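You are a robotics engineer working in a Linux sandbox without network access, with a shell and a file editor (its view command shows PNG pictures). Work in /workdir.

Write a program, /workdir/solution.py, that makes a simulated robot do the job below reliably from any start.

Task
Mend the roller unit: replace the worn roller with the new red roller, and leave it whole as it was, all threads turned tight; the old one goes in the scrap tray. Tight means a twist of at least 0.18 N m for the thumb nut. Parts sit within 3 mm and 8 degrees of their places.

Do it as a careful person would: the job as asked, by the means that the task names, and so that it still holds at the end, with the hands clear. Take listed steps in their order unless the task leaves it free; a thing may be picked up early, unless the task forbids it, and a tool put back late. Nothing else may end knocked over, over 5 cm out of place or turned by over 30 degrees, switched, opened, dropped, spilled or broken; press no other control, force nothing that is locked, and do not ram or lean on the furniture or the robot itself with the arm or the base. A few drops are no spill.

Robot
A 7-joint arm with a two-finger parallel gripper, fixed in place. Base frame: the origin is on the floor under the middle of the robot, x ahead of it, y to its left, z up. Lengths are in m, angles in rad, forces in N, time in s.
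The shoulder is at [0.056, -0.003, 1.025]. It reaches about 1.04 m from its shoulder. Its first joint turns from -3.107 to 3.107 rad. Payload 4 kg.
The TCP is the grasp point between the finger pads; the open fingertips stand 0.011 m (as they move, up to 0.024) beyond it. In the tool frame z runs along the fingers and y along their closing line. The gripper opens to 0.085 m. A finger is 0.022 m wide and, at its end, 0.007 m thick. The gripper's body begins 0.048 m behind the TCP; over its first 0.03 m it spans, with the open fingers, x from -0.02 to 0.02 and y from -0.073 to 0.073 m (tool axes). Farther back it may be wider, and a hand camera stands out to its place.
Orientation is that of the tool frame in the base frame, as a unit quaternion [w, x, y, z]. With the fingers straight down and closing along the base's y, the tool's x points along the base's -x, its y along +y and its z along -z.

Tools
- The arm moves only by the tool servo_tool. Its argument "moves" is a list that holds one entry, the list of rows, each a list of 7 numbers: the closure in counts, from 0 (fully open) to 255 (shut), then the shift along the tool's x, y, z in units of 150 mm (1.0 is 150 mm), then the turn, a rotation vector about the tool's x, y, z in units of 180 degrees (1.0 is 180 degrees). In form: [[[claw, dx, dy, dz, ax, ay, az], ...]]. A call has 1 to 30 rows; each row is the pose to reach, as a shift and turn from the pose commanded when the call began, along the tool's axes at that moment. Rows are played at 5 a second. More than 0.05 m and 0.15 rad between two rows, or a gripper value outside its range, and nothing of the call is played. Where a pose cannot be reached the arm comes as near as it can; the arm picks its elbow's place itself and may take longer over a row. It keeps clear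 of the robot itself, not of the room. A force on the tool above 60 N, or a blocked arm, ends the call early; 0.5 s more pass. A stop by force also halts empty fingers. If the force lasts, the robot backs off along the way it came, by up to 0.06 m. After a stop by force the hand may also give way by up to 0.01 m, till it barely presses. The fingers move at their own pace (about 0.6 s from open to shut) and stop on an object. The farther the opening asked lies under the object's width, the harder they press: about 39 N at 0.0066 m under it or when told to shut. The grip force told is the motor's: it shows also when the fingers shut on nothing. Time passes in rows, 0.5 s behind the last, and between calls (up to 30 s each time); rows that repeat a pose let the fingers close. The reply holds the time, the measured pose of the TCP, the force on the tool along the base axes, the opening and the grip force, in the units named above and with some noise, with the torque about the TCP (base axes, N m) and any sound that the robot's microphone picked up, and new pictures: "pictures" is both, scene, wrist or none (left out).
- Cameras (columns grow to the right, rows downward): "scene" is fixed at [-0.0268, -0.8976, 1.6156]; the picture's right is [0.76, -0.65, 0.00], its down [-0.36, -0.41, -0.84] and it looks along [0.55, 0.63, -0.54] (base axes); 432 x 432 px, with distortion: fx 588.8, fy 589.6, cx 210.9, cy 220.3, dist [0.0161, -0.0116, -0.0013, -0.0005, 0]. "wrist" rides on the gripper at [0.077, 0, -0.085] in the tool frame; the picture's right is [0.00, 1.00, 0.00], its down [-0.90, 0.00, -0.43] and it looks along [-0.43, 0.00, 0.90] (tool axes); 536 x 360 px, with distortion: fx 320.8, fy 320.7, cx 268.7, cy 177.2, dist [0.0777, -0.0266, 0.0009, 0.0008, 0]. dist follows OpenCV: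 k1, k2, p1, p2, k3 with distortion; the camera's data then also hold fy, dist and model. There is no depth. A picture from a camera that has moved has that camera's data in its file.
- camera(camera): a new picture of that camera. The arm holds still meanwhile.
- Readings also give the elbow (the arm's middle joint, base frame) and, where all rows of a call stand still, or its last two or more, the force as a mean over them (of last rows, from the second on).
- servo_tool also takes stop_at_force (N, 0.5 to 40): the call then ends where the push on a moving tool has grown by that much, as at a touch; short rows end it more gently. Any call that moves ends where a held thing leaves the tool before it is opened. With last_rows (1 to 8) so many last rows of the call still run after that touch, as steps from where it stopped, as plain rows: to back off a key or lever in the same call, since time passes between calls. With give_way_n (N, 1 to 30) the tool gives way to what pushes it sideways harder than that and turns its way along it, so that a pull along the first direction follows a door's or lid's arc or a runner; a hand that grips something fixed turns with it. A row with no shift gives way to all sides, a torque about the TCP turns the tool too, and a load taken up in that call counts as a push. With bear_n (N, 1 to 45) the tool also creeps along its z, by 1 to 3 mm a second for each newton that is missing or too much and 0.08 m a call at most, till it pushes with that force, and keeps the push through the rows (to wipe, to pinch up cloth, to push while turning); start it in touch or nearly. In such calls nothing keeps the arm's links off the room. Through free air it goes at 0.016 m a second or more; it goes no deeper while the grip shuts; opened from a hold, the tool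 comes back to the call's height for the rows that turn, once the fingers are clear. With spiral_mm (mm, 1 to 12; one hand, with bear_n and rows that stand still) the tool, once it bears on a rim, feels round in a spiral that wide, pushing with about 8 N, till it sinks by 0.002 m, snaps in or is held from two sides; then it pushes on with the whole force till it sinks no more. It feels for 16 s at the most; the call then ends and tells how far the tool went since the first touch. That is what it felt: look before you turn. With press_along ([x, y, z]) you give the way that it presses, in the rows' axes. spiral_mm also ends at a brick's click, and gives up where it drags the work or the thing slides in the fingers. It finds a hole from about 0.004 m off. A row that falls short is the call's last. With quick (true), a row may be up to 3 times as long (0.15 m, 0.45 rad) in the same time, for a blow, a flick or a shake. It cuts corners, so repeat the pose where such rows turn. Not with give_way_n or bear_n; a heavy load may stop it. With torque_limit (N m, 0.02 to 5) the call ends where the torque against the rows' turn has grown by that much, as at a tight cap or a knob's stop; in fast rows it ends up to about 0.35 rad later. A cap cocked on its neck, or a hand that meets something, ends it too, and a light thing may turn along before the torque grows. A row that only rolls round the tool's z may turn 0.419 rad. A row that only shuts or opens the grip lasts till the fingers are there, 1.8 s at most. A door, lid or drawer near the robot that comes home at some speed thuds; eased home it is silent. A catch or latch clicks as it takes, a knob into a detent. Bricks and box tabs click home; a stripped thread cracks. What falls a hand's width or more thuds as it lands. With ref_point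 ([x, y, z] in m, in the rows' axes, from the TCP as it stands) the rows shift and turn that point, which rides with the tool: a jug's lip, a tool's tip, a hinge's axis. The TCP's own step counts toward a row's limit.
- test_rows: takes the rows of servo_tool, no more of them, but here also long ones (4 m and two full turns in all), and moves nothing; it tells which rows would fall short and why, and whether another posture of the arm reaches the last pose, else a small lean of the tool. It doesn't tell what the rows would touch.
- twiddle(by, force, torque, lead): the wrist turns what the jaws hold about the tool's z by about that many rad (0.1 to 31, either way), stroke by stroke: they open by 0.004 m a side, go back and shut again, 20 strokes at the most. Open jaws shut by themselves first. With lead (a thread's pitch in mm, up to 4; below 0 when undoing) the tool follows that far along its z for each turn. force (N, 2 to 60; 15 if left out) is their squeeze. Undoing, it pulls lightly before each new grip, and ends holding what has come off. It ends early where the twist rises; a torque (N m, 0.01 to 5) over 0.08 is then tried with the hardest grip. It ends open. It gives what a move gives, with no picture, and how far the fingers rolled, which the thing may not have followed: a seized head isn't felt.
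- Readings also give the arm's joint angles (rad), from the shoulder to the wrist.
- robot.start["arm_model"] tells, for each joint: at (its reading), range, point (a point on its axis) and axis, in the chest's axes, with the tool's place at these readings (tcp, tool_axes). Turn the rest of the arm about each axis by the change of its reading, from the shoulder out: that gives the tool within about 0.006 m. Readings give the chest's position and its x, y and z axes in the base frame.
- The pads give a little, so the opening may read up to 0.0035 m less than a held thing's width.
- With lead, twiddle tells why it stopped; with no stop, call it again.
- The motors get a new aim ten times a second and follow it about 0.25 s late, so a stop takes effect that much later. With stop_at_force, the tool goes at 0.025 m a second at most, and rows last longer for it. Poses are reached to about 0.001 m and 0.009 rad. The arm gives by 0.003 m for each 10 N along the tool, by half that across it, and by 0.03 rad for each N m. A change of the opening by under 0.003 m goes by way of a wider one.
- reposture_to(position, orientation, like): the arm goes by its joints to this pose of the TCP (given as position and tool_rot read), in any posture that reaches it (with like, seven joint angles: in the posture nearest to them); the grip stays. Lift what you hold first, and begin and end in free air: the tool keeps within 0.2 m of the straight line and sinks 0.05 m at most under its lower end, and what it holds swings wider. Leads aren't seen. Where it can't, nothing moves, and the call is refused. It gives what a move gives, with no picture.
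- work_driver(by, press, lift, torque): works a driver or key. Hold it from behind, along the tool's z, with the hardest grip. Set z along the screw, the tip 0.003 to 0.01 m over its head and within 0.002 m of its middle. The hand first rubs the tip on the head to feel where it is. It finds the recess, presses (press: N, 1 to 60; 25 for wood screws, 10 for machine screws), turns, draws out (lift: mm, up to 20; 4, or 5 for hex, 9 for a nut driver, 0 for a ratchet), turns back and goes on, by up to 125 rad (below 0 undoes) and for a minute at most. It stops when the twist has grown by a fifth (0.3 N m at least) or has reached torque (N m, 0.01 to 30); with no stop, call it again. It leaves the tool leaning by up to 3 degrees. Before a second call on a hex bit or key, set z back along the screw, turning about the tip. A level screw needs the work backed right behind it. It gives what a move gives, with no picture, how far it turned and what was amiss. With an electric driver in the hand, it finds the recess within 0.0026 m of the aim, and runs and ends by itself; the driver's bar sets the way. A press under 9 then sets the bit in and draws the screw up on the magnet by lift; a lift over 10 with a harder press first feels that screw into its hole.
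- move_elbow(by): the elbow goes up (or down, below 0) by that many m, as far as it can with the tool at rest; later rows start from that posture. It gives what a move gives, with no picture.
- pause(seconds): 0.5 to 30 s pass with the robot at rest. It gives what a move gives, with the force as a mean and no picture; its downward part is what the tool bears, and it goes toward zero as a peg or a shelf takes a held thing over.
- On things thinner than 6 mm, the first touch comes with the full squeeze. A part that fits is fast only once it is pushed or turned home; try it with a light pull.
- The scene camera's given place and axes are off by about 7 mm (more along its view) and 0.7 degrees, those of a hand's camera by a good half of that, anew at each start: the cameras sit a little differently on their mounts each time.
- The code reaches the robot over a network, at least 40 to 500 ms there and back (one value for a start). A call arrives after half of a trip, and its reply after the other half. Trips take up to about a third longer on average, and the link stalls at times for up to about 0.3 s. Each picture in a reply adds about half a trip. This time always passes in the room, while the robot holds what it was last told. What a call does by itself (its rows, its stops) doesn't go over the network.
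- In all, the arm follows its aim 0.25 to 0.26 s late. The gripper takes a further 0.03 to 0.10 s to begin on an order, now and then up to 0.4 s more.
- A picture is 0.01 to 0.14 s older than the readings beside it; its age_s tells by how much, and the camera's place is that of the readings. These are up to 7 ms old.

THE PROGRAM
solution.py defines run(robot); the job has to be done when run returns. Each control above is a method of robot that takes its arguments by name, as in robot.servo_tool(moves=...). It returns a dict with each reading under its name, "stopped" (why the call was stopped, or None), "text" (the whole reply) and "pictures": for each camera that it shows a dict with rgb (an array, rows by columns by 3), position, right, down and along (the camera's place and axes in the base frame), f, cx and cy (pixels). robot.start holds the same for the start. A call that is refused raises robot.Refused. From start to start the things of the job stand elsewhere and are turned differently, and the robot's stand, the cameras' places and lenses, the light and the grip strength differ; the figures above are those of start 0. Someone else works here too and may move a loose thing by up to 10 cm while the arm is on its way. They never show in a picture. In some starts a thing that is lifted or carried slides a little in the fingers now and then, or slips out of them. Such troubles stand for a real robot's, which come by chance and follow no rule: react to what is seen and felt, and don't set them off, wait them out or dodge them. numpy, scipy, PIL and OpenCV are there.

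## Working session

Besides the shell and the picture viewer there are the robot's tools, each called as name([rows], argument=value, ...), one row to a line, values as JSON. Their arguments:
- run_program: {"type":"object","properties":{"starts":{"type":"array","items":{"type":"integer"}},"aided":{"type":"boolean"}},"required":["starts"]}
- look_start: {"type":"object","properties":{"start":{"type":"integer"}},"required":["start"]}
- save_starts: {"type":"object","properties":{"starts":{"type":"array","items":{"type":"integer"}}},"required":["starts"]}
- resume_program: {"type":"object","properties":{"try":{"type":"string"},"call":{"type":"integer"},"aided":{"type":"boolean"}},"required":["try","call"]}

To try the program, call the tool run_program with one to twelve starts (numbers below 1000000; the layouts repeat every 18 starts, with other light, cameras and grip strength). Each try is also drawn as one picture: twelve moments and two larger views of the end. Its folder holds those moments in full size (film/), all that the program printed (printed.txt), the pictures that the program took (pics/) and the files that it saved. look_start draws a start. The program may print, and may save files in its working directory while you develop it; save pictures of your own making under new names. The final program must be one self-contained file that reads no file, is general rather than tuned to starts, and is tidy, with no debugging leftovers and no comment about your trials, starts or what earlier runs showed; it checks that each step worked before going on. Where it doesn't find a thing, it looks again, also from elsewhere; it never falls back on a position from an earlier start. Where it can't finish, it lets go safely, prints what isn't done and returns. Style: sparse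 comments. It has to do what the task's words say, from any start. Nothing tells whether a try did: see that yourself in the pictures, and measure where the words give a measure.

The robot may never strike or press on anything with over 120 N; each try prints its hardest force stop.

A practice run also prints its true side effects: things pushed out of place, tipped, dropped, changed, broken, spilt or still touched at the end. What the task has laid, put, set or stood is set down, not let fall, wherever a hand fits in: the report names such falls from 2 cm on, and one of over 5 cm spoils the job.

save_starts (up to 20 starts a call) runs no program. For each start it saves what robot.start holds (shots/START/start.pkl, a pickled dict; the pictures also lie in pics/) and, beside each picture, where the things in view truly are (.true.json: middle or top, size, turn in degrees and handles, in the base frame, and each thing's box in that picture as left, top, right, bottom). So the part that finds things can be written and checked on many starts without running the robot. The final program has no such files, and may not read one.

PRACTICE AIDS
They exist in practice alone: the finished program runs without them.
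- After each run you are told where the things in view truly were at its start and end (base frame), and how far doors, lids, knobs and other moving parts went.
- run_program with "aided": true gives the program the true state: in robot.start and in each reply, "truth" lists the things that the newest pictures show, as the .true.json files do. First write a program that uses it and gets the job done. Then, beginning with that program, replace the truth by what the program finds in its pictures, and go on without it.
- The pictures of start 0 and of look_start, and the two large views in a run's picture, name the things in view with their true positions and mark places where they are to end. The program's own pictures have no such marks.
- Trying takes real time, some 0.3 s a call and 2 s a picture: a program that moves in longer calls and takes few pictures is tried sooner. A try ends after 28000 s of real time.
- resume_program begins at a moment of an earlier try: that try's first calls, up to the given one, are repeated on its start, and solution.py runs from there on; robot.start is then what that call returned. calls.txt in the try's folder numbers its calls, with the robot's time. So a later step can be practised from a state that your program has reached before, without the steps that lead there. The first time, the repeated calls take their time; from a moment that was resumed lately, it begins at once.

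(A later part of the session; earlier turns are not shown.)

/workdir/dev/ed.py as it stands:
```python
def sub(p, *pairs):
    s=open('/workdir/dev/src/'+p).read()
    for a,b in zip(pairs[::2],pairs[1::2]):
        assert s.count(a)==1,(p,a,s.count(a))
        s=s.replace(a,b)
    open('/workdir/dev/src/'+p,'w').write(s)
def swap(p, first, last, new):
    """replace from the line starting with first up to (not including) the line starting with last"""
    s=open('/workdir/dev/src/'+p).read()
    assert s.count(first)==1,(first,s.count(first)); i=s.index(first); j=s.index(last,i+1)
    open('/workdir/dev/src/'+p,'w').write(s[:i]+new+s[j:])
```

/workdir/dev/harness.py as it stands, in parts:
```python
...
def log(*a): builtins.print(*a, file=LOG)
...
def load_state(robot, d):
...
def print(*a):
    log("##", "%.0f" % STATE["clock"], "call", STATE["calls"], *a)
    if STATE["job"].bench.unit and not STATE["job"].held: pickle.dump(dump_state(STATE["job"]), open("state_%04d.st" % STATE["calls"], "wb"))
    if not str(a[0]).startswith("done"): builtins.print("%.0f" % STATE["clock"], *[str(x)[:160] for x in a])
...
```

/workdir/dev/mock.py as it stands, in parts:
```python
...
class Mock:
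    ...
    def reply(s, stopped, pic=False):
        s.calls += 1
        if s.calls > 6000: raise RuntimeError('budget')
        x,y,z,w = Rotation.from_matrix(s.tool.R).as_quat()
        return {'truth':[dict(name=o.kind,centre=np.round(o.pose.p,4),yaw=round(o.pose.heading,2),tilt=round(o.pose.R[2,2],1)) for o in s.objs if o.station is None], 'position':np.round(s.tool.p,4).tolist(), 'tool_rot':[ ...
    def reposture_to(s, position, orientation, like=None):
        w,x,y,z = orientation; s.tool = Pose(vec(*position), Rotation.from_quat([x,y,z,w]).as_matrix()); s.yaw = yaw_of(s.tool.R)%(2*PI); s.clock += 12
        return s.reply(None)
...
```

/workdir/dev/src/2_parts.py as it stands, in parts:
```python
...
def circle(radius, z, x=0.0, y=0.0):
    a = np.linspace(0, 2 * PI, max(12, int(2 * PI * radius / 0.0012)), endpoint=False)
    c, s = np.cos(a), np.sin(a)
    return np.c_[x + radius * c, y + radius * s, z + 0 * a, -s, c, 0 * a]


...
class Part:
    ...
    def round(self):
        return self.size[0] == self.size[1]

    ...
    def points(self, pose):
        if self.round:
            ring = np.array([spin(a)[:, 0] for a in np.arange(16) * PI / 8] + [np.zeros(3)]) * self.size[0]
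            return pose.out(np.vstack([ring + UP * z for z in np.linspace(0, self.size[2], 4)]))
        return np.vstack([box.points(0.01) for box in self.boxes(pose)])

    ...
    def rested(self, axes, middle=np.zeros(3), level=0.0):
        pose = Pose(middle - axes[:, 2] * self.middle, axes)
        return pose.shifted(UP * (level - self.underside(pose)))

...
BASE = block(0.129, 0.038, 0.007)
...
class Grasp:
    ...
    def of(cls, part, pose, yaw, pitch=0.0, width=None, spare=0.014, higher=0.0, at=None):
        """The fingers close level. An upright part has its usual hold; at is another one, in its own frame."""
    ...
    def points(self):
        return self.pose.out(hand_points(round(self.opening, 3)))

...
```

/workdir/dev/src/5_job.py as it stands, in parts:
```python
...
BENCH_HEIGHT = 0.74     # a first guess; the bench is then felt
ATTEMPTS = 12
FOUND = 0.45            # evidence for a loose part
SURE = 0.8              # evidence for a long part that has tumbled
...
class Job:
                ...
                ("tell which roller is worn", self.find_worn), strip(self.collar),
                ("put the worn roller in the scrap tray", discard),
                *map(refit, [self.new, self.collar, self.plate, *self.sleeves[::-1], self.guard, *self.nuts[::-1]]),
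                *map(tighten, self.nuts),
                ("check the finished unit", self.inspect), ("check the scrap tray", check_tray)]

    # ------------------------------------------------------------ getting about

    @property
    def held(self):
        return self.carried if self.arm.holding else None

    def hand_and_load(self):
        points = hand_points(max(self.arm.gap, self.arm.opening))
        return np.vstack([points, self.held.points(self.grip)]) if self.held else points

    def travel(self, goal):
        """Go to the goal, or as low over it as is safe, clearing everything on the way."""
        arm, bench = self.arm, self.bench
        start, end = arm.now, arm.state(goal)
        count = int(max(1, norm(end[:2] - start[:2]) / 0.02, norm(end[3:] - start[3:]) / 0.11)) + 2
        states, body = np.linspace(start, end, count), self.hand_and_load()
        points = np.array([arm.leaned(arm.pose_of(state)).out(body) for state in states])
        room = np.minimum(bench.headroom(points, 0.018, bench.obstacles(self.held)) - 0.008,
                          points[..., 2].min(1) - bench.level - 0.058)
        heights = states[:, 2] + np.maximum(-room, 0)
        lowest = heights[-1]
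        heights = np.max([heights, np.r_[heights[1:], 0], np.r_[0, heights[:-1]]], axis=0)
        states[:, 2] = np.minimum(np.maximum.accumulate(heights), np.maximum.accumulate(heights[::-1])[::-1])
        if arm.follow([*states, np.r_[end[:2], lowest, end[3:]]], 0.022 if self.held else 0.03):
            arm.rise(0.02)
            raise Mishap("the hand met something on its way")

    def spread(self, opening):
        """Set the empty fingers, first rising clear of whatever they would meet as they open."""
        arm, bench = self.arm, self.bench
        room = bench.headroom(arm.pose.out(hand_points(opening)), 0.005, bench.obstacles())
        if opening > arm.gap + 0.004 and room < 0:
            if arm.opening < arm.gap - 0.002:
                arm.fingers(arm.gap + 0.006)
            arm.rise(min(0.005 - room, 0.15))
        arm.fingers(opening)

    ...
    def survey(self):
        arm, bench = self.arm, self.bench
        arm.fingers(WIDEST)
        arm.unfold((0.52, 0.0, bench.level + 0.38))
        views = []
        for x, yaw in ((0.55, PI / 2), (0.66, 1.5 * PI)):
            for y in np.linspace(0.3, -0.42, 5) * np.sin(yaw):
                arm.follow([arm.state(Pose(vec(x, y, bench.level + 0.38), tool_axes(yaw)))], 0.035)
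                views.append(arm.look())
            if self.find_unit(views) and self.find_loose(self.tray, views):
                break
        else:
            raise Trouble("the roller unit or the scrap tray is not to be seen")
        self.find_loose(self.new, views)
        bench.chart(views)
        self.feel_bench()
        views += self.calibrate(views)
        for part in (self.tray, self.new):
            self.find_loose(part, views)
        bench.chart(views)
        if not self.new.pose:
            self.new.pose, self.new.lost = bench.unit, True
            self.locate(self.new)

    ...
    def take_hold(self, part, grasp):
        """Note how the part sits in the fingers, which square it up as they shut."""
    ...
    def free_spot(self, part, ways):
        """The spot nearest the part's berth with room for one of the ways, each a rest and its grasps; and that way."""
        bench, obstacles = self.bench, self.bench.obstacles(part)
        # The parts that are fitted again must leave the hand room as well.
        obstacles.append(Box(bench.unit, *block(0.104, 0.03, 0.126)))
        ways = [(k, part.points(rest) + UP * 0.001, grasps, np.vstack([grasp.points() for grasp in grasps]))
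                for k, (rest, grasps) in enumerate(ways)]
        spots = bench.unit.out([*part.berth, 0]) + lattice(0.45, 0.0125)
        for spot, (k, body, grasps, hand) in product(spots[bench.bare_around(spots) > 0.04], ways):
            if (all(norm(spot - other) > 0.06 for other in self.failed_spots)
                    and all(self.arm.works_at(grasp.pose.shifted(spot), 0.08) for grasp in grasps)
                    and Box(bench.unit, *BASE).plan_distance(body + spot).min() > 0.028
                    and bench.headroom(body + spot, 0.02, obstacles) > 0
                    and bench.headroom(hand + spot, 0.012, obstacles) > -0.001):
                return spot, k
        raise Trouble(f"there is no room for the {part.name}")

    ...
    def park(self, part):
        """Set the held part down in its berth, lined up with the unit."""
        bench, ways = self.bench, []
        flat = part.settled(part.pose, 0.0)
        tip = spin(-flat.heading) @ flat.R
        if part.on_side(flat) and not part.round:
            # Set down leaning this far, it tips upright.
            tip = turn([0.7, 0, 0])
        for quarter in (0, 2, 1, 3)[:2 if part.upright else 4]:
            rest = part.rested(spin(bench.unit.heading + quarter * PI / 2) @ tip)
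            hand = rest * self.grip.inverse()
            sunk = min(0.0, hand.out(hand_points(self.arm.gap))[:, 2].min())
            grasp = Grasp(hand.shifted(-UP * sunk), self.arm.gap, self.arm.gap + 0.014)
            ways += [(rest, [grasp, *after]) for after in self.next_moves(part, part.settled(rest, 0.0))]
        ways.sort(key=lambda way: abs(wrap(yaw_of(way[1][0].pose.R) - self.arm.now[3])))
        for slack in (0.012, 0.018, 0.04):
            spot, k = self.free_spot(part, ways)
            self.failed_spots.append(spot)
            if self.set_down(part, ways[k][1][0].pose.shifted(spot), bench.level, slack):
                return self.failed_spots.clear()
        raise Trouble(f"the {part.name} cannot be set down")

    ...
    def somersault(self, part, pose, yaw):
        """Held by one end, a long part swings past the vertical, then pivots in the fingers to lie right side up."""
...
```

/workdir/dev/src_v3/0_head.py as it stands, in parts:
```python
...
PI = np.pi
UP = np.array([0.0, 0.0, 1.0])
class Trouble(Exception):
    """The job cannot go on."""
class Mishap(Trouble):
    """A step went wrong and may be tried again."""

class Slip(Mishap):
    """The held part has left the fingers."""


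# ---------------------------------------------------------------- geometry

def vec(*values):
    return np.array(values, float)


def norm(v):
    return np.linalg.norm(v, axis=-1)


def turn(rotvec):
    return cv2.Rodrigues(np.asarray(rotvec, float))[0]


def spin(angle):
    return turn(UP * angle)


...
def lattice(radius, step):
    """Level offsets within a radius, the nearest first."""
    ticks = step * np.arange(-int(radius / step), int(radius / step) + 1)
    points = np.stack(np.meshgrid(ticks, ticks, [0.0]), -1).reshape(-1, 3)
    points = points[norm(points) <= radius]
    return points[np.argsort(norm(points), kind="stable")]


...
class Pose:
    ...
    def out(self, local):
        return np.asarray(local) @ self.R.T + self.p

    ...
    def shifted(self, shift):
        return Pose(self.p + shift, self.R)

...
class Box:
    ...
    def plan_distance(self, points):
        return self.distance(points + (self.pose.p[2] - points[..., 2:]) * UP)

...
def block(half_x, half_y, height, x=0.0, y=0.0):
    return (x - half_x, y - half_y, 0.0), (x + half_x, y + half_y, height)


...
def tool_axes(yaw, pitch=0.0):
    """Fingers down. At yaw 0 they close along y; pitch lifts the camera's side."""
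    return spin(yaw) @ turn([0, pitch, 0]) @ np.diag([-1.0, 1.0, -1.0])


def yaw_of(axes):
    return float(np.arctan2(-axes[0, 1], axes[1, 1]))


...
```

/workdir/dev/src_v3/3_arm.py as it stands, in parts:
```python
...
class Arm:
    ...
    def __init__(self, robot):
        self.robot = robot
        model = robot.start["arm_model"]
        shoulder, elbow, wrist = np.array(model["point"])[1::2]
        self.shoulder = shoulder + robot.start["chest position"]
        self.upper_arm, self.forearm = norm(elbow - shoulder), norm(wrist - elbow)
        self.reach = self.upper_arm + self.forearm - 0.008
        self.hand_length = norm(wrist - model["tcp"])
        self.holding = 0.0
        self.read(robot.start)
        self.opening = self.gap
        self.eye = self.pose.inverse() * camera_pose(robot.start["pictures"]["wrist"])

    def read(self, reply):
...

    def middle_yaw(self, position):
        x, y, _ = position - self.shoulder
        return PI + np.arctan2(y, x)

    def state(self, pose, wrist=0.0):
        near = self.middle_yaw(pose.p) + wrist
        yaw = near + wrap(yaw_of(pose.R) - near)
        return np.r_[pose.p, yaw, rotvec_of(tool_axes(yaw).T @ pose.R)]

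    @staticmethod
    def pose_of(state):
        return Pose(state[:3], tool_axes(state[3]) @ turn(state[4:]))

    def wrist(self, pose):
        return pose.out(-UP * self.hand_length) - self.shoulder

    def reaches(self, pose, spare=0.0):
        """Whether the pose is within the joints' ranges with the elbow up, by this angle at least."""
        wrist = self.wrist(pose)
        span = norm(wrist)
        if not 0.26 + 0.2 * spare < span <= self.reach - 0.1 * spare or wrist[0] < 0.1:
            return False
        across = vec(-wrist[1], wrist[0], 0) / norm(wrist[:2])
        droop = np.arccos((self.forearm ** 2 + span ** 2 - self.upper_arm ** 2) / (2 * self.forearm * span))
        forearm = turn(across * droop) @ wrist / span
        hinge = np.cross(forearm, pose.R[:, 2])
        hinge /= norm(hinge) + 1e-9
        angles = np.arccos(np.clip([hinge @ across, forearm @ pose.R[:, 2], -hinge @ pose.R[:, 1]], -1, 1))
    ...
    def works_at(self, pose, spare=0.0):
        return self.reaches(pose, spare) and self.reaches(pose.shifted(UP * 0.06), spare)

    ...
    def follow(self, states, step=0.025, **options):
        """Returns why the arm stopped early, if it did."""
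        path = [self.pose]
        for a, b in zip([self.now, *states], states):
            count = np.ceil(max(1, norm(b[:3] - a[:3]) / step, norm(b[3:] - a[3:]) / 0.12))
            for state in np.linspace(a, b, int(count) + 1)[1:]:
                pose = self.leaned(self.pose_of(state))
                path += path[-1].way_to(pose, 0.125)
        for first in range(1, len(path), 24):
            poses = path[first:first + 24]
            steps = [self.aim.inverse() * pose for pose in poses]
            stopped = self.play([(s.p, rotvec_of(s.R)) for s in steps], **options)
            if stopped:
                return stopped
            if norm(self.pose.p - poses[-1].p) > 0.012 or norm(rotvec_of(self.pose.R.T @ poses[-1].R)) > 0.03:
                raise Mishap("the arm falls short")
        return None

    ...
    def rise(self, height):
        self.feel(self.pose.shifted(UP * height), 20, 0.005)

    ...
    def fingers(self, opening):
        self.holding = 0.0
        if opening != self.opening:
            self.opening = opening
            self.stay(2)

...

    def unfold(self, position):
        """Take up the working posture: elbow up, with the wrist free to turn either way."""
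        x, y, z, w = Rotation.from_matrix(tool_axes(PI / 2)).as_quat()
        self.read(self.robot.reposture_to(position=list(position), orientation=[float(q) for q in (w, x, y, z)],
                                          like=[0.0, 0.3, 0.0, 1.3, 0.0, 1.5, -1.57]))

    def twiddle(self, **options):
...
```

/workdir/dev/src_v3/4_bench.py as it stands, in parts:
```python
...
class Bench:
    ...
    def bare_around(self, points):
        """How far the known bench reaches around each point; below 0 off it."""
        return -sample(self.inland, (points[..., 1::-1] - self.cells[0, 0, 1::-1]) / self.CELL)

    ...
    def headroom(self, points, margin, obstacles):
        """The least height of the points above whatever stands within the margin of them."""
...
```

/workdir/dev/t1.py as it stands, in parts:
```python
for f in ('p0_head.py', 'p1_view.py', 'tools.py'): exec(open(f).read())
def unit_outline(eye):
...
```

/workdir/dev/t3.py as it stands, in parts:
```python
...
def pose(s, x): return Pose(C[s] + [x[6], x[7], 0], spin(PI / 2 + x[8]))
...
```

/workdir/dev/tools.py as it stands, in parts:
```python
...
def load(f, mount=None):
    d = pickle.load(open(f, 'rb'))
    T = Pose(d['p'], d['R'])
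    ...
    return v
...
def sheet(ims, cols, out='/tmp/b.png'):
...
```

```bash
cd /workdir; cp -r dev/src dev/src_v4; cat dev/ed.py; cat dev/tools.py | head -40; cat > /tmp/e.py <<'E'
exec(open('/workdir/dev/ed.py').read())
sub('0_head.py','''class Slip(Mishap):
    """The held part has left the fingers."""
''','''class Slip(Mishap):
    """The held part has left the fingers."""


class Strain(Mishap):
    """The arm has not got to where it was sent."""
''')
sub('3_arm.py','''        self.holding = 0.0
        self.read(robot.start)''','''        self.holding, self.fell_short = 0.0, False
        self.read(robot.start)''',
'''                raise Mishap("the arm falls short")''','''                self.fell_short = True
                raise Strain("the arm falls short")''',
'''    def middle_yaw(self, position):''','''    @property
    def strained(self):
        twist, bend = self.reply["joint angles"][4:6]
        return self.fell_short or bend < 0 or abs(twist) > 1.9

    def middle_yaw(self, position):''',
'''    def unfold(self, position):
        """Take up the working posture: elbow up, with the wrist free to turn either way."""
        x, y, z, w = Rotation.from_matrix(tool_axes(PI / 2)).as_quat()
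        self.read(self.robot.reposture_to(position=list(position), orientation=[float(q) for q in (w, x, y, z)],
                                          like=[0.0, 0.3, 0.0, 1.3, 0.0, 1.5, -1.57]))
''','''    def unfold(self, height):
        """Take up the working posture: elbow up, with the wrist free to turn either way."""
        x, y, z, w = map(float, Rotation.from_matrix(tool_axes(PI / 2)).as_quat())
        self.fell_short = False
        self.read(self.robot.reposture_to(position=[0.52, 0.0, float(height)], orientation=[w, x, y, z],
                                          like=[0.0, 0.3, 0.0, 1.3, 0.0, 1.5, -1.57]))
''')
sub('5_job.py','''        start, end = arm.now, arm.state(goal)
        count = int(max(1, norm(end[:2] - start[:2]) / 0.02, norm(end[3:] - start[3:]) / 0.11)) + 2
        states, body = np.linspace(start, end, count), self.hand_and_load()
        points''','''        if arm.strained:
            self.limber_up()
        start, end = arm.now, arm.state(goal)
        states, body = arm.route(start, end), self.hand_and_load()
        points''',
'''    def spread(self, opening):''','''    def limber_up(self):
        arm, height = self.arm, self.bench.level + OVERHEAD
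        with suppress(Strain):
            arm.rise(height - arm.pose.p[2])
        if arm.pose.p[2] > height - 0.05:
            with suppress(arm.robot.Refused):
                arm.unfold(height)

    def spread(self, opening):''',
'''        arm.unfold((0.52, 0.0, bench.level + 0.38))''','''        arm.unfold(bench.level + OVERHEAD)''',
'''Pose(vec(x, y, bench.level + 0.38), tool_axes(yaw))''','''Pose(vec(x, y, bench.level + OVERHEAD), tool_axes(yaw))''',
'''ATTEMPTS = 12
''','''OVERHEAD = 0.38         # a height above all that stands on the bench
ATTEMPTS = 12
''')
sub('3_arm.py','''    def wrist(self, pose):''','''    @staticmethod
    def route(start, end):
        """States from start to end. A leaning hand straightens for a wide turn, lest the wrist flip."""
        corners, plumb, legs = [start, end], np.arange(7) < 4, []
        if abs(end[3] - start[3]) > 0.5 and max(norm(start[4:]), norm(end[4:])) > 0.2:
            corners[1:1] = start * plumb, end * plumb
        for a, b in zip(corners, corners[1:]):
            legs.append(np.linspace(a, b, int(max(1, norm(b[:2] - a[:2]) / 0.02, norm(b[3:] - a[3:]) / 0.11)) + 2))
        return np.vstack(legs)

    def wrist(self, pose):''')
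E
python3 /tmp/e.py; dev/build.sh; dev/lg.sh 028_start10 0 5000 170 | sed -n '1,5p'; grep -n "^##" runs/028_start10/log.txt | head -30; ls runs/028_start10/*.st
```

```text
def sub(p, *pairs):
    s=open('/workdir/dev/src/'+p).read()
    for a,b in zip(pairs[::2],pairs[1::2]):
        assert s.count(a)==1,(p,a,s.count(a))
        s=s.replace(a,b)
    open('/workdir/dev/src/'+p,'w').write(s)
def swap(p, first, last, new):
    """replace from the line starting with first up to (not including) the line starting with last"""
    s=open('/workdir/dev/src/'+p).read()
    assert s.count(first)==1,(first,s.count(first)); i=s.index(first); j=s.index(last,i+1)
    open('/workdir/dev/src/'+p,'w').write(s[:i]+new+s[j:])
import pickle, glob, os, time
for _f in sorted(glob.glob('/workdir/dev/src/*.py')): exec(compile(open(_f).read(), _f, 'exec'))
def load(f, mount=None):
    d = pickle.load(open(f, 'rb'))
    T = Pose(d['p'], d['R'])
    eye = mount if isinstance(mount, Pose) else Pose(*d['eye']) if 'eye' in d else T.inverse() * camera_pose(d['P'])
    v = View(d['P'], T, d.get('gap', 0.085), eye)
    v.truth = d.get('truth'); v.name = os.path.basename(f)[:-4]; v.extra = d; v.rgb = d['P']['rgb'].astype(np.float32); v.tool = Pose(d['p'], d['R']); v.gap = d.get('gap')
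    return v
def overlay(v, items, sc=3, crop=None, blockers=(), text=''):
    im = cv2.resize(np.clip((v.rgb / 255) ** 0.8 * 255, 0, 255).astype(np.uint8)[:, :, ::-1], None, fx=sc, fy=sc, interpolation=cv2.INTER_CUBIC)
    for outline, pose in items:
        for u in v.trace(outline, pose, blockers)[1]:
            cv2.circle(im, tuple(int(round(t * 4)) for t in (u + 0.5) * sc - 0.5), 4, (255, 0, 255), -1, cv2.LINE_AA, 2)
    if crop is not None:
        u = (v.project(crop[0]) * sc).astype(int); h = int(crop[1] * sc)
        im = cv2.copyMakeBorder(im, 2000, 2000, 2000, 2000, 0)[u[1] + 2000 - h:u[1] + 2000 + h, u[0] + 2000 - h:u[0] + 2000 + h].copy()
    cv2.putText(im, v.name + ' ' + text, (3, 12), 0, 0.4, (0, 255, 255), 1)
    return im
def sheet(ims, cols, out='/tmp/b.png'):
    h = max(i.shape[0] for i in ims); w = max(i.shape[1] for i in ims); rows = -(-len(ims) // cols)
    M = np.zeros((rows * h, cols * w, 3), np.uint8)
    for k, i in enumerate(ims): M[(k // cols) * h:(k // cols) * h + i.shape[0], (k % cols) * w:(k % cols) * w + i.shape[1]] = i
    cv2.imwrite(out, M)
1820 solution.py
1 0.9 fingers<survey 2  [0.4565, -0.0561, 1.0613] yaw 0.002 tilt 0.002 J[0.8 0.6 1.6 1.6 -0.6 1.6 -2.3] F [0.0, 0.8, 0.7] gap 0.0851 0.0 
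2 5.6 unfold<survey reposture_to {'position': [0.52, 0.0, 1.12], 'orientation': [0.0, -0.7071067811865475, 0.7071067811865475, 0.0]} [0.5204, -0.0002, 1.1199] yaw 1.568 t
3 8.0 survey 9  [0.5487, 0.3008, 1.1197] yaw 1.572 tilt 0.004 J[0.6 0.7 0.0 0.6 -0.0 1.8 -2.1] F [0.3, 0.2, 0.0] gap 0.0851 0.0 
4 8.7 look<survey 1  [0.5488, 0.3004, 1.1199] yaw 1.574 tilt 0.003 J[0.6 0.7 0.0 0.6 -0.0 1.8 -2.1] F [-1.3, -0.5, -1.0] gap 0.0851 0.1 
   PIC 001_survey
123:## 66 call 30 done: find the unit, the tray and the red roller
172:## DROP left thumb nut row 2 of 16
174:## 196 call 77 left thumb nut: it slipped out of the fingers
242:## 315 call 126 done: take off the left thumb nut
244:## 320 call 127 right thumb nut: the arm falls short
246:## 321 call 128 right thumb nut: the arm falls short
248:## 322 call 129 right thumb nut: the arm falls short
250:## 323 call 130 right thumb nut: the arm falls short
252:## 324 call 131 right thumb nut: the arm falls short
254:## 325 call 132 right thumb nut: the arm falls short
256:## 326 call 133 right thumb nut: the arm falls short
258:## 327 call 134 right thumb nut: the arm falls short
260:## 328 call 135 right thumb nut: the arm falls short
262:## 329 call 136 right thumb nut: the arm falls short
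264:## 330 call 137 right thumb nut: the arm falls short
266:## 331 call 138 right thumb nut: the arm falls short
267:## 331 call 138 Stopped: the right thumb nut did not get there in 12 attempts
268:## 331 call 138 Not done: take off the right thumb nut; take off the finger guard; take off the left spacer sleeve; take off the right spacer sleeve; take off the top plate; tell which roller is worn; take off the thrust collar; put the worn roller in the scrap tray; fit the red roller; fit the thrust collar; fit the top plate; fit the right spacer sleeve; fit the left spacer sleeve; fit the finger guard; fit the right thumb nut; fit the left thumb nut; tighten the left thumb nut; tighten the right thumb nut; check the finished unit; check the scrap tray
runs/028_start10/state_0030.st
runs/028_start10/state_0077.st
runs/028_start10/state_0126.st
runs/028_start10/state_0127.st
runs/028_start10/state_0128.st
runs/028_start10/state_0129.st
runs/028_start10/state_0130.st
runs/028_start10/state_0131.st
runs/028_start10/state_0132.st
runs/028_start10/state_0133.st
runs/028_start10/state_0134.st
runs/028_start10/state_0135.st
runs/028_start10/state_0136.st
runs/028_start10/state_0137.st
runs/028_start10/state_0138.st
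```

```bash
cd /workdir; cat > /tmp/a.py <<'E'
exec(open('/workdir/dev/tools.py').read())
os.chdir('/tmp'); exec(open('/workdir/dev/harness.py').read())
import sys
class Rb:
    Refused=Exception
    start=pickle.load(open('/workdir/shots/0/start.pkl','rb'))
ims=[]
for st,c,h in (('028_start16/state_0213.st',(0.4839,-0.1616),1.875),('028_start11/state_0289.st',(0.4262,-0.1691),1.568)):
    job=load_state(Rb(),pickle.load(open('/workdir/runs/'+st,'rb'))); b=job.bench; part=job.plate
    part.pose=part.rested(spin(h)@turn([PI,0,0]),vec(*c,0),b.level); part.lost=False
    obstacles=b.obstacles(part)+[Box(b.unit,*block(0.104,0.03,0.126))]
    spots=b.unit.out([*part.berth,0])+lattice(0.8,0.025); spots=spots[b.bare_around(spots)>0.04]
    print(st, b.unit.p, b.unit.heading, job.arm.shoulder, job.arm.reach, job.arm.hand_length)
    W=np.zeros(len(spots),int); OK=np.zeros(len(spots),int)
    for q in range(24):
        rest=part.rested(spin(q*PI/12)@turn([PI,0,0]))
        gs=job.somersault(part,rest,rest.heading); hand=np.vstack([g.points() for g in gs]); body=part.points(rest)+UP*.001
        w=np.array([all(job.arm.works_at(g.pose.shifted(s),0.0) for g in gs) for s in spots])
        ok=np.array([w[i] and Box(b.unit,*BASE).plan_distance(body+s).min()>0.028 and b.headroom(body+s,.015,obstacles)>0 and b.headroom(hand+s,.008,obstacles)>-.001 for i,s in enumerate(spots)])
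        print(q*15,w.sum(),ok.sum(),end=' | ')
        W+=w; OK+=ok
    print()
    im=np.dstack([(b.inland<0)*90]*3).astype(np.uint8)
    for o in obstacles: im[o.plan_distance(b.cells+UP*b.level)<0.002]=(0,0,255)
    for S,col in ((spots[W>0],(255,120,0)),(spots[OK>0],(0,255,0))):
        for s in S: cv2.circle(im,(int((s[1]+.8)/.004),int((s[0]-.1)/.004)),1,col,-1)
    im=im[::-1,::-1].copy(); ims.append(cv2.resize(im,None,fx=1.6,fy=1.6))
sheet(ims,2)
E
time python3 /tmp/a.py
```

```text
0 028_start16/state_0213.st [ 0.60995567 -0.14983579  0.7398195 ] 1.5723923625672684 [ 0.0625 -0.0049  1.0247] 0.7272074855512918 0.3095000646203487Traceback (most recent call last):
  File "/tmp/a.py", line 20, in <module>
    print(q*15,w.sum(),ok.sum(),end=' | ')
    ~~~~~^^^^^^^^^^^^^^^^^^^^^^^^^^^^^^^^^
TypeError: print() got an unexpected keyword argument 'end'

real	0m0.486s
user	0m0.612s
sys	0m0.039s
```

View /tmp/b.png

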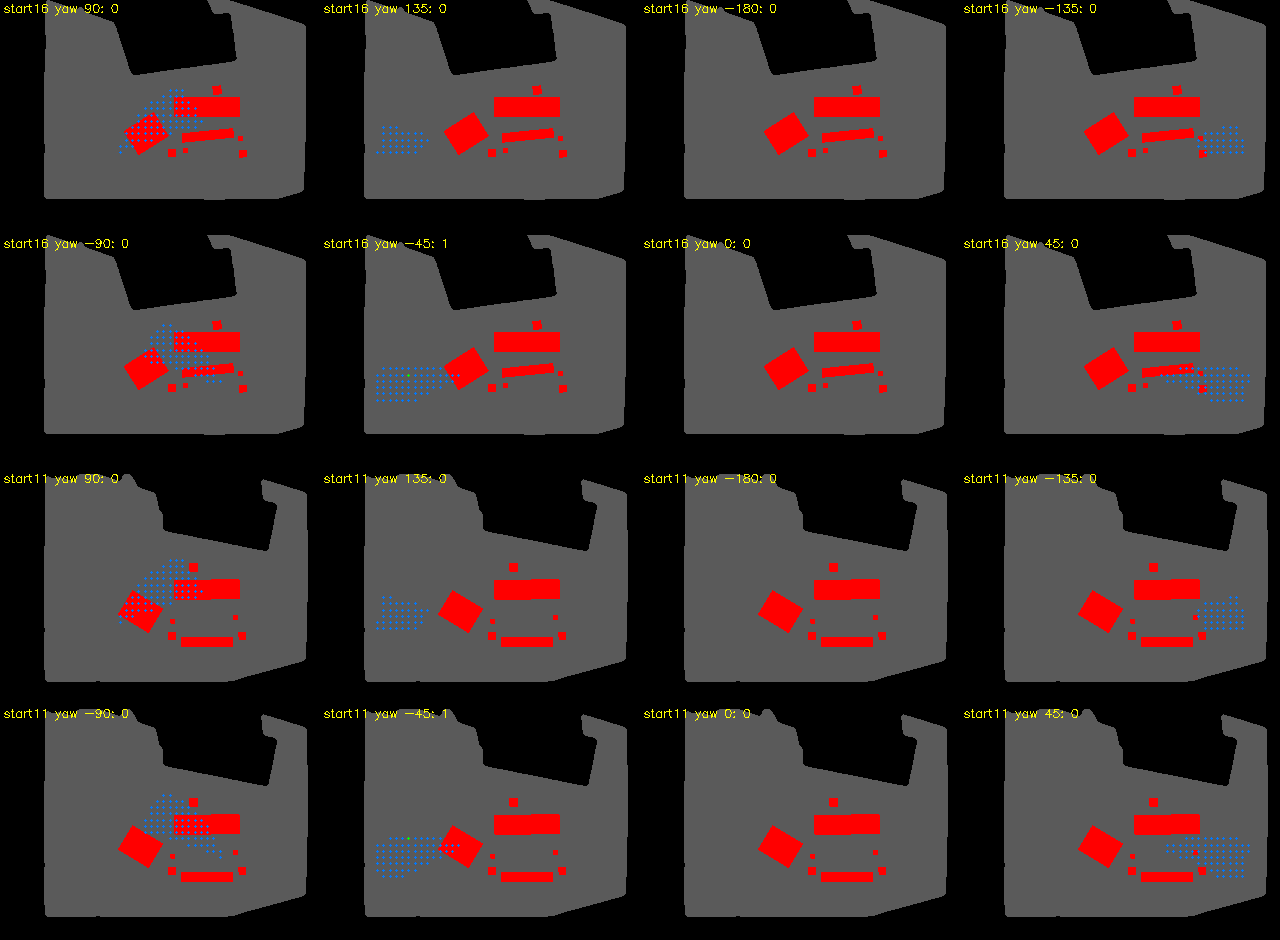

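```bash
cd /workdir; sed -i 's/print(/builtins.print(/g' /tmp/a.py; time python3 /tmp/a.py
```

```text
028_start16/state_0213.st [ 0.60995567 -0.14983579  0.7398195 ] 1.5723923625672684 [ 0.0625 -0.0049  1.0247] 0.7272074855512918 0.3095000646203487
0 0 0 | 15 0 0 | 30 32 0 | 45 94 0 | 60 115 0 | 75 118 0 | 90 116 0 | 105 116 4 | 120 97 3 | 135 50 1 | 150 0 0 | 165 0 0 | 180 0 0 | 195 0 0 | 210 0 0 | 225 48 0 | 240 99 0 | 255 115 0 | 270 115 0 | 285 116 0 | 300 118 2 | 315 91 1 | 330 31 6 | 345 0 0 | 
028_start11/state_0289.st [ 0.55997754 -0.14984586  0.73976787] 1.57204814703739 [ 0.0582 -0.0052  1.0247] 0.7271900649754844 0.30950001615508843
0 0 0 | 15 0 0 | 30 26 0 | 45 102 0 | 60 116 0 | 75 117 0 | 90 114 0 | 105 114 11 | 120 97 3 | 135 55 0 | 150 0 0 | 165 0 0 | 180 0 0 | 195 0 0 | 210 0 0 | 225 54 0 | 240 97 0 | 255 115 0 | 270 117 0 | 285 116 9 | 300 117 10 | 315 97 4 | 330 26 6 | 345 0 0 | 
real	0m27.837s
user	0m27.308s
sys	0m0.331s
```

View /tmp/b.png

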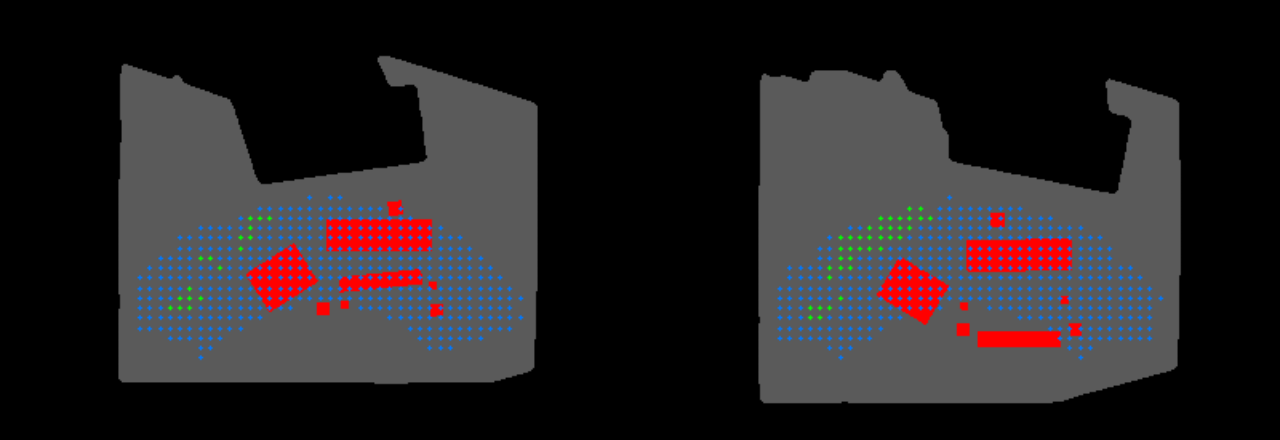

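```bash
cd /workdir; cat > /tmp/e.py <<'E'
exec(open('/workdir/dev/ed.py').read())
swap('5_job.py','        spots = bench.unit.out([*part.berth, 0]) + lattice(0.45, 0.0125)','        raise Trouble(f"there is no room for the','''        spots = bench.unit.out([*part.berth, 0]) + lattice(0.8, 0.0125)
        for spot, (k, body, grasps, hand) in product(spots[bench.bare_around(spots) > 0.04], ways):
            if (all(norm(spot - other) > 0.06 for other in self.failed_spots)
                    and Box(bench.unit, *BASE).plan_distance(body + spot).min() > 0.028
                    and all(self.arm.works_at(grasp.pose.shifted(spot), 0.04) for grasp in grasps)
                    and bench.headroom(body + spot, 0.02, obstacles) > 0
                    and bench.headroom(hand + spot, 0.012, obstacles) > -0.001):
                return spot, k
''')
sub('5_job.py','''        for quarter in (0, 2, 1, 3)[:2 if part.upright else 4]:
            rest = part.rested(spin(bench.unit.heading + quarter * PI / 2) @ tip)''','''        for turned in np.linspace(0, 2 * PI, 2 if part.upright else 24, endpoint=False):
            rest = part.rested(spin(bench.unit.heading + turned) @ tip)''',
'''"""Set the held part down in its berth, lined up with the unit."""''','''"""Set the held part down near its berth, where there is room for what it needs next."""''')
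E
python3 /tmp/e.py; cat > /tmp/c.py <<'E'
exec(open('/workdir/dev/tools.py').read())
os.chdir('/tmp'); exec(open('/workdir/dev/harness.py').read())
import sys,re
P=builtins.print
class Rb:
    Refused=Exception
    start=pickle.load(open('/workdir/shots/0/start.pkl','rb'))
class Found(Exception): pass
for run in sys.argv[1:]:
    L=open('/workdir/runs/%s/log.txt'%run).read()
    for what,name in (('take off the right thumb nut','guard'),('take off the right spacer sleeve','plate'),('fit the thrust collar','plate'),('fit the left spacer sleeve','guard')):
        m=re.search(r'call (\d+) done: '+what,L)
        if not m: continue
        job=load_state(Rb(),pickle.load(open('/workdir/runs/%s/state_%04d.st'%(run,int(m[1])),'rb'))); b=job.bench; part=getattr(job,name)
        part.pose=part.rested(spin(1.7)@turn([PI,0,0]),vec(0.45,-0.15,0),b.level)
        g=Grasp.of(part,part.pose,1.7,0,2*part.size[1],at=vec(0,0,.002)); job.arm.gap=2*part.size[1]; job.arm.pose=g.pose; job.arm.now=job.arm.state(g.pose)
        job.take_hold(part,g)
        def sd(part,goal,level,slack): raise Found(goal.p.round(3),round(np.degrees(yaw_of(goal.R))))
        job.set_down=sd; t=time.time()
        try: job.park(part)
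        except (Found,Trouble) as e: P(run,name,what[:14],e,'%.0fs'%(time.time()-t))
E
ls runs | grep -E "^02[0-8]" | tr '\n' ' '; (python3 /tmp/c.py 028_start1 028_start2 028_start11 028_start13 > /tmp/c1.txt &  python3 /tmp/c.py 028_start15 028_start16 028_start17 > /tmp/c2.txt; wait); cat /tmp/c1.txt /tmp/c2.txt
```

```text
020_start12 021_start12 022_start12 023_start12 024_start12 025_start14 025_start4 025_start6 025_start9 026_start9 027_start9 028_start1 028_start10 028_start11 028_start13 028_start15 028_start16 028_start17 028_start2 028_start1 guard take off the r (array([ 0.45 , -0.05 ,  0.772]), 60) 0s
028_start1 plate take off the r (array([0.405, 0.225, 0.766]), 90) 28s
028_start1 plate fit the thrust (array([ 0.417, -0.225,  0.766]), 90) 13s
028_start1 guard fit the left s (array([ 0.45 , -0.05 ,  0.772]), 60) 0s
028_start2 guard take off the r (array([ 0.437, -0.137,  0.772]), 90) 2s
028_start2 plate take off the r (array([ 0.442, -0.325,  0.766]), 30) 20s
028_start2 plate fit the thrust (array([ 0.442, -0.325,  0.766]), 30) 20s
028_start2 guard fit the left s (array([ 0.437, -0.137,  0.772]), 90) 3s
028_start11 guard take off the r (array([ 0.425, -0.163,  0.772]), 90) 1s
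028_start11 plate take off the r (array([0.655, 0.075, 0.766]), 105) 25s
028_start13 guard take off the r (array([ 0.5  , -0.05 ,  0.772]), 90) 0s
028_start13 plate take off the r (array([ 0.442, -0.187,  0.766]), 90) 14s
028_start13 plate fit the thrust (array([ 0.442, -0.187,  0.766]), 90) 15s
028_start13 guard fit the left s (array([ 0.5  , -0.05 ,  0.772]), 90) 0s
028_start15 guard take off the r (array([ 0.45 , -0.05 ,  0.772]), 105) 0s
028_start15 plate take off the r (array([ 0.53 , -0.05 ,  0.766]), 90) 0s
028_start15 plate fit the thrust (array([ 0.53 , -0.05 ,  0.766]), 90) 0s
028_start15 guard fit the left s (array([ 0.45 , -0.05 ,  0.772]), 105) 0s
028_start16 guard take off the r (array([ 0.425, -0.163,  0.772]), 90) 0s
028_start16 plate take off the r (array([0.655, 0.125, 0.766]), 105) 25s
028_start17 guard take off the r (array([ 0.45 , -0.1  ,  0.772]), 90) 0s
028_start17 plate take off the r (array([0.455, 0.088, 0.766]), 90) 12s
028_start17 plate fit the thrust (array([0.455, 0.088, 0.766]), 90) 12s
028_start17 guard fit the left s (array([ 0.45 , -0.1  ,  0.772]), 90) 0s
```

```bash
cd /workdir; cat dev/lg.sh; dev/lg.sh 028_start15 1335 1385 210 | cut -c1-230; echo; dev/lg.sh 028_start17 850 895 210| cut -c1-230
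```

```text
#!/bin/bash
# lg.sh run from to [width]: log lines between two clock values, shortened
awk -v a=$2 -v b=$3 '/^[0-9]+ [0-9.]+ /{t=$2} t>=a && t<=b' /workdir/runs/$1/log.txt | sed 's/joints allow a turn.*//; s/mean force: [^]]*]//; s/stopped in row \([0-9]*\): the force.*/force r\1/; s/<transfer//; s/<_resume//; s/stop_at_force/saf/; s/ M \[[^]]*\]//; s/ j7 [-0-9.]*//; s/\(PIC [^ ]*\) .*/\1/' | sed "s/{'pictures': 'wrist'}//" | cut -c1-${4:-210}
491 1336.3 travel<insert 12  [0.6592, 0.0374, 0.8934] yaw 1.568 tilt 0.003 J[0.1 0.8 0.0 1.1 -0.0 1.2 -1.6] F [-1.0, -0.2, 0.1] gap 0.0153 32.7 
492 1337.5 look<gauge<insert 1  [0.6592, 0.0375, 0.8938] yaw 1.569 tilt 0.002 J[0.1 0.8 0.0 1.1 -0.0 1.2 -1.6] F [0.0, 0.7, -0.3] gap 0.0153 32.3 
   PIC 082_gauge
     ev gauge left spacer sleeve 0.55 [0.6591 0.0379 0.8665] h 1.569 up 1.00
493 1339.1 settle<insert 1  [0.6601, 0.0384, 0.8908] yaw 1.569 tilt 0.003 J[0.1 0.8 0.0 1.1 -0.0 1.2 -1.6] F [0.7, 0.9, 0.6] gap 0.0153 33.1 
494 1340.3 settle<insert 1  [0.6607, 0.0372, 0.8904] yaw 1.568 tilt 0.002 J[0.1 0.8 0.0 1.1 -0.0 1.2 -1.6] F [0.0, 0.6, -1.3] gap 0.0153 33.2 
495 1345.4 feel<insert 19 {'saf': 5} [0.6605, 0.0379, 0.8584] yaw 1.571 tilt 0.007 J[0.1 0.9 0.0 1.2 -0.0 1.1 -1.6] F [0.2, -0.4, 0.3] gap 0.0153 32.8 STOP force r19
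496 1347.0 fingers<insert 2  [0.6606, 0.0379, 0.8584] yaw 1.569 tilt 0.007 J[0.1 0.9 0.0 1.2 -0.0 1.1 -1.6] F [-0.4, -0.5, -0.1] gap 0.0303 0.1 
497 1349.0 travel<see_on_studs<locate 5  [0.6589, 0.0385, 0.8918] yaw 1.569 tilt 0.006 J[0.1 0.8 0.1 1.1 -0.0 1.2 -1.6] F [-0.5, 0.3, 0.4] gap 0.0303 0.0 
498 1350.4 look<see_on_studs<locate 1  [0.6591, 0.0383, 0.8922] yaw 1.569 tilt 0.004 J[0.1 0.8 0.1 1.1 -0.0 1.2 -1.6] F [1.3, 0.3, 0.4] gap 0.0303 0.0 
   PIC 083_see_on_studs
     ev see_on_studs left spacer sleeve 0.64 [0.6605 0.0379 0.832 ] h 1.570 up 1.00
## 1350 call 498 done: fit the left spacer sleeve
499 1352.2 fingers<spread<see_loose<locate 2  [0.6591, 0.0383, 0.8921] yaw 1.569 tilt 0.006 J[0.1 0.8 0.1 1.1 -0.0 1.2 -1.6] F [-0.4, -0.3, -0.3] gap 0.0392 0.0 
500 1356.1 travel<see_loose<locate 14  [0.45, -0.0494, 0.8213] yaw 1.569 tilt 0.004 J[-0.1 0.5 0.1 2.0 -0.0 0.6 -1.4] F [0.3, -0.7, -0.4] gap 0.0395 0.0 
501 1357.4 look<see_loose<locate 1  [0.4502, -0.0493, 0.8211] yaw 1.569 tilt 0.006 J[-0.1 0.5 0.1 2.0 -0.0 0.6 -1.4] F [-0.5, -0.5, -0.5] gap 0.0395 0.0 
   PIC 084_see_loose
     ev see_loose finger guard 0.94 [ 0.4509 -0.0489  0.7399] h 1.571 up 1.00
502 1359.2 fingers<spread<close_on<pick 2  [0.4504, -0.0497, 0.8211] yaw 1.571 tilt 0.002 J[-0.1 0.5 0.1 2.0 -0.0 0.6 -1.4] F [-0.4, -0.8, -0.1] gap 0.0295 0.1 
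503 1363.0 feel<close_on<pick 13 {'saf': 6} [0.4508, -0.0489, 0.7714] yaw 1.571 tilt 0.002 J[-0.1 0.6 0.0 2.0 -0.0 0.5 -1.4] F [1.0, -0.5, 0.0] gap 0.0295 0.1 
504 1364.2 settle<close_on<pick 1  [0.4515, -0.0499, 0.7705] yaw 1.571 tilt 0.002 J[-0.1 0.6 0.0 2.0 -0.0 0.5 -1.4] F [-0.6, -0.2, 0.1] gap 0.0295 0.1 
505 1365.5 settle<close_on<pick 1  [0.4508, -0.0489, 0.7705] yaw 1.571 tilt 0.002 J[-0.1 0.6 0.0 2.0 -0.0 0.5 -1.4] F [0.5, 0.3, -0.2] gap 0.0295 0.0 
506 1367.5 fingers<close_on<pick 2  [0.4509, -0.0489, 0.7706] yaw 1.571 tilt 0.002 J[-0.1 0.6 0.0 2.0 -0.0 0.5 -1.4] F [0.1, 0.6, -1.1] gap 0.0004 23.5 
507 1369.0 fingers<close_on<pick 2  [0.4509, -0.0489, 0.7706] yaw 1.571 tilt 0.002 J[-0.1 0.6 0.0 2.0 -0.0 0.5 -1.4] F [-0.3, -0.8, 0.8] gap 0.03 0.1 
508 1371.5 feel<rise<close_on<pick 7 {'saf': 20} [0.451, -0.0486, 0.8005] yaw 1.571 tilt 0.003 J[-0.1 0.6 0.0 2.0 -0.0 0.6 -1.4] F [0.2, 1.2, -0.5] gap 0.03 0.0 
## 1372 call 508 finger guard: the fingers did not close on it
509 1373.2 fingers<spread<see_loose<locate 2  [0.451, -0.0486, 0.8006] yaw 1.571 tilt 0.002 J[-0.1 0.6 0.0 2.0 -0.0 0.6 -1.4] F [-0.7, -0.5, 0.1] gap 0.04 0.0 
510 1379.1 travel<see_loose<locate 24  [0.4511, -0.0491, 0.8205] yaw -2.215 tilt 0.002 J[-0.6 0.6 -0.7 2.0 0.6 0.7 0.5] F [-0.6, -0.2, -0.4] gap 0.04 0.0 
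511 1381.5 travel<see_loose<locate 7  [0.4509, -0.049, 0.8197] yaw -1.574 tilt 0.004 J[-0.7 0.7 -0.8 2.0 0.7 0.8 1.0] F [0.2, -0.5, -0.7] gap 0.04 0.1 
512 1382.8 look<see_loose<locate 1  [0.451, -0.049, 0.8199] yaw -1.576 tilt 0.004 J[-0.7 0.7 -0.8 2.0 0.7 0.8 1.0] F [0.3, -0.4, -0.1] gap 0.04 0.0 
   PIC 085_see_loose
     ev see_loose finger guard 0.00 [ 0.4473 -0.0452  0.7399] h 1.570 up 1.00
513 1384.9 fingers<spread<lookouts<search_long<locate 2  [0.4511, -0.049, 0.82] yaw -1.576 tilt 0.002 J[-0.7 0.7 -0.8 2.0 0.7 0.8 1.0] F [0.7, 1.0, 0.6] gap 0.085 0.1 

300 853.8 travel<lookouts<search_long<locate 17  [0.5288, -0.1001, 0.9592] yaw -3.142 tilt 0.004 J[-0.5 0.5 -0.5 1.5 0.3 1.2 -0.0] F [0.7, -0.1, 0.3] gap 0.0848 0.0 
301 854.8 look<lookouts<search_long<locate 1  [0.5288, -0.1001, 0.9593] yaw -3.142 tilt 0.004 J[-0.5 0.5 -0.5 1.5 0.3 1.2 -0.0] F [-0.1, 0.1, -0.5] gap 0.0848 0.0 
   PIC 049_lookouts
302 859.2 travel<lookouts<search_long<locate 17  [0.5289, -0.1, 0.9602] yaw -1.568 tilt 0.004 J[-0.8 0.7 -0.9 1.5 0.5 1.3 1.3] F [-0.4, 0.1, -1.1] gap 0.0848 0.1 
303 860.2 look<lookouts<search_long<locate 1  [0.5289, -0.1001, 0.9603] yaw -1.569 tilt 0.004 J[-0.8 0.7 -0.9 1.5 0.5 1.3 1.3] F [0.4, 0.4, 1.1] gap 0.0848 0.0 
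   PIC 050_lookouts
     ev tumbled top plate 0.89 [ 0.5628 -0.1002  0.7502] h -1.560 tilt 1
304 866.1 fingers<spread<close_on<pick 2  [0.5289, -0.1001, 0.9603] yaw -1.569 tilt 0.004 J[-0.8 0.7 -0.9 1.5 0.5 1.3 1.3] F [-0.3, -0.3, 0.4] gap 0.0699 0.0 
305 871.8 travel<close_on<pick 24  [0.5557, -0.1003, 0.8139] yaw 2.226 tilt 0.000 J[-0.3 0.7 -0.2 1.6 0.2 0.8 -0.9] F [0.6, -0.8, -0.5] gap 0.0699 0.0 
306 874.0 travel<close_on<pick 7  [0.5633, -0.0999, 0.8147] yaw 1.579 tilt 0.002 J[-0.2 0.7 -0.0 1.6 -0.0 0.8 -1.4] F [0.8, 0.4, -1.1] gap 0.0699 0.0 
307 877.4 feel<close_on<pick 13 {'saf': 6} [0.5633, -0.0998, 0.7633] yaw 1.582 tilt 0.002 J[-0.2 0.8 -0.0 1.6 0.0 0.7 -1.4] F [0.1, 0.3, -0.3] gap 0.0699 0.0 
308 878.4 settle<close_on<pick 1  [0.5624, -0.1007, 0.7623] yaw 1.582 tilt 0.002 J[-0.2 0.8 -0.0 1.6 0.0 0.7 -1.4] F [0.0, 0.4, 0.2] gap 0.0699 0.0 
309 880.2 fingers<close_on<pick 2  [0.5668, -0.101, 0.7692] yaw 1.582 tilt 0.012 J[-0.2 0.8 -0.0 1.6 0.0 0.7 -1.4] F [1.9, 0.6, 10.5] gap 0.003 40.3 
310 882.5 fingers<close_on<pick 2  [0.5668, -0.1014, 0.7692] yaw 1.579 tilt 0.010 J[-0.2 0.8 -0.0 1.6 0.0 0.7 -1.4] F [0.0, 0.5, -0.1] gap 0.0699 0.0 
311 884.7 feel<rise<close_on<pick 7 {'saf': 20} [0.5635, -0.1011, 0.793] yaw 1.579 tilt 0.003 J[-0.2 0.8 -0.0 1.6 0.0 0.8 -1.4] F [0.1, 0.3, 0.1] gap 0.0699 0.0 
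## 885 call 311 top plate: the fingers did not close on it
312 890.3 travel<see_loose<locate 24  [0.5629, -0.1, 0.813] yaw -2.213 tilt 0.004 J[-0.6 0.8 -0.7 1.6 0.6 0.9 0.6] F [0.8, -0.2, -1.1] gap 0.0699 0.1 
313 892.5 travel<see_loose<locate 7  [0.5623, -0.0996, 0.8141] yaw -1.559 tilt 0.004 J[-0.7 0.9 -0.8 1.6 0.8 1.0 1.2] F [0.2, 0.6, -0.4] gap 0.0699 0.1 
314 893.5 look<see_loose<locate 1  [0.5625, -0.0996, 0.8143] yaw -1.559 tilt 0.006 J[-0.7 0.9 -0.8 1.6 0.8 1.0 1.2] F [-0.4, -0.5, -0.2] gap 0.0699 0.1 
   PIC 051_see_loose
     ev see_loose top plate 0.01 [ 0.5645 -0.1014  0.7399] h -1.552 up 1.00
     ev sightings top plate 0.89 [ 0.5406 -0.1184  0.7399] h 1.583 up 1.00
     ev sightings top plate 0.43 [ 0.5405 -0.1095  0.7399] h 1.585 up 1.00
     ev sightings top plate 0.40 [ 0.5403 -0.1019  0.7399] h 1.585 up 1.00
     ev sightings top plate 0.37 [ 0.5402 -0.0943  0.7399] h 1.586 up 1.00
```

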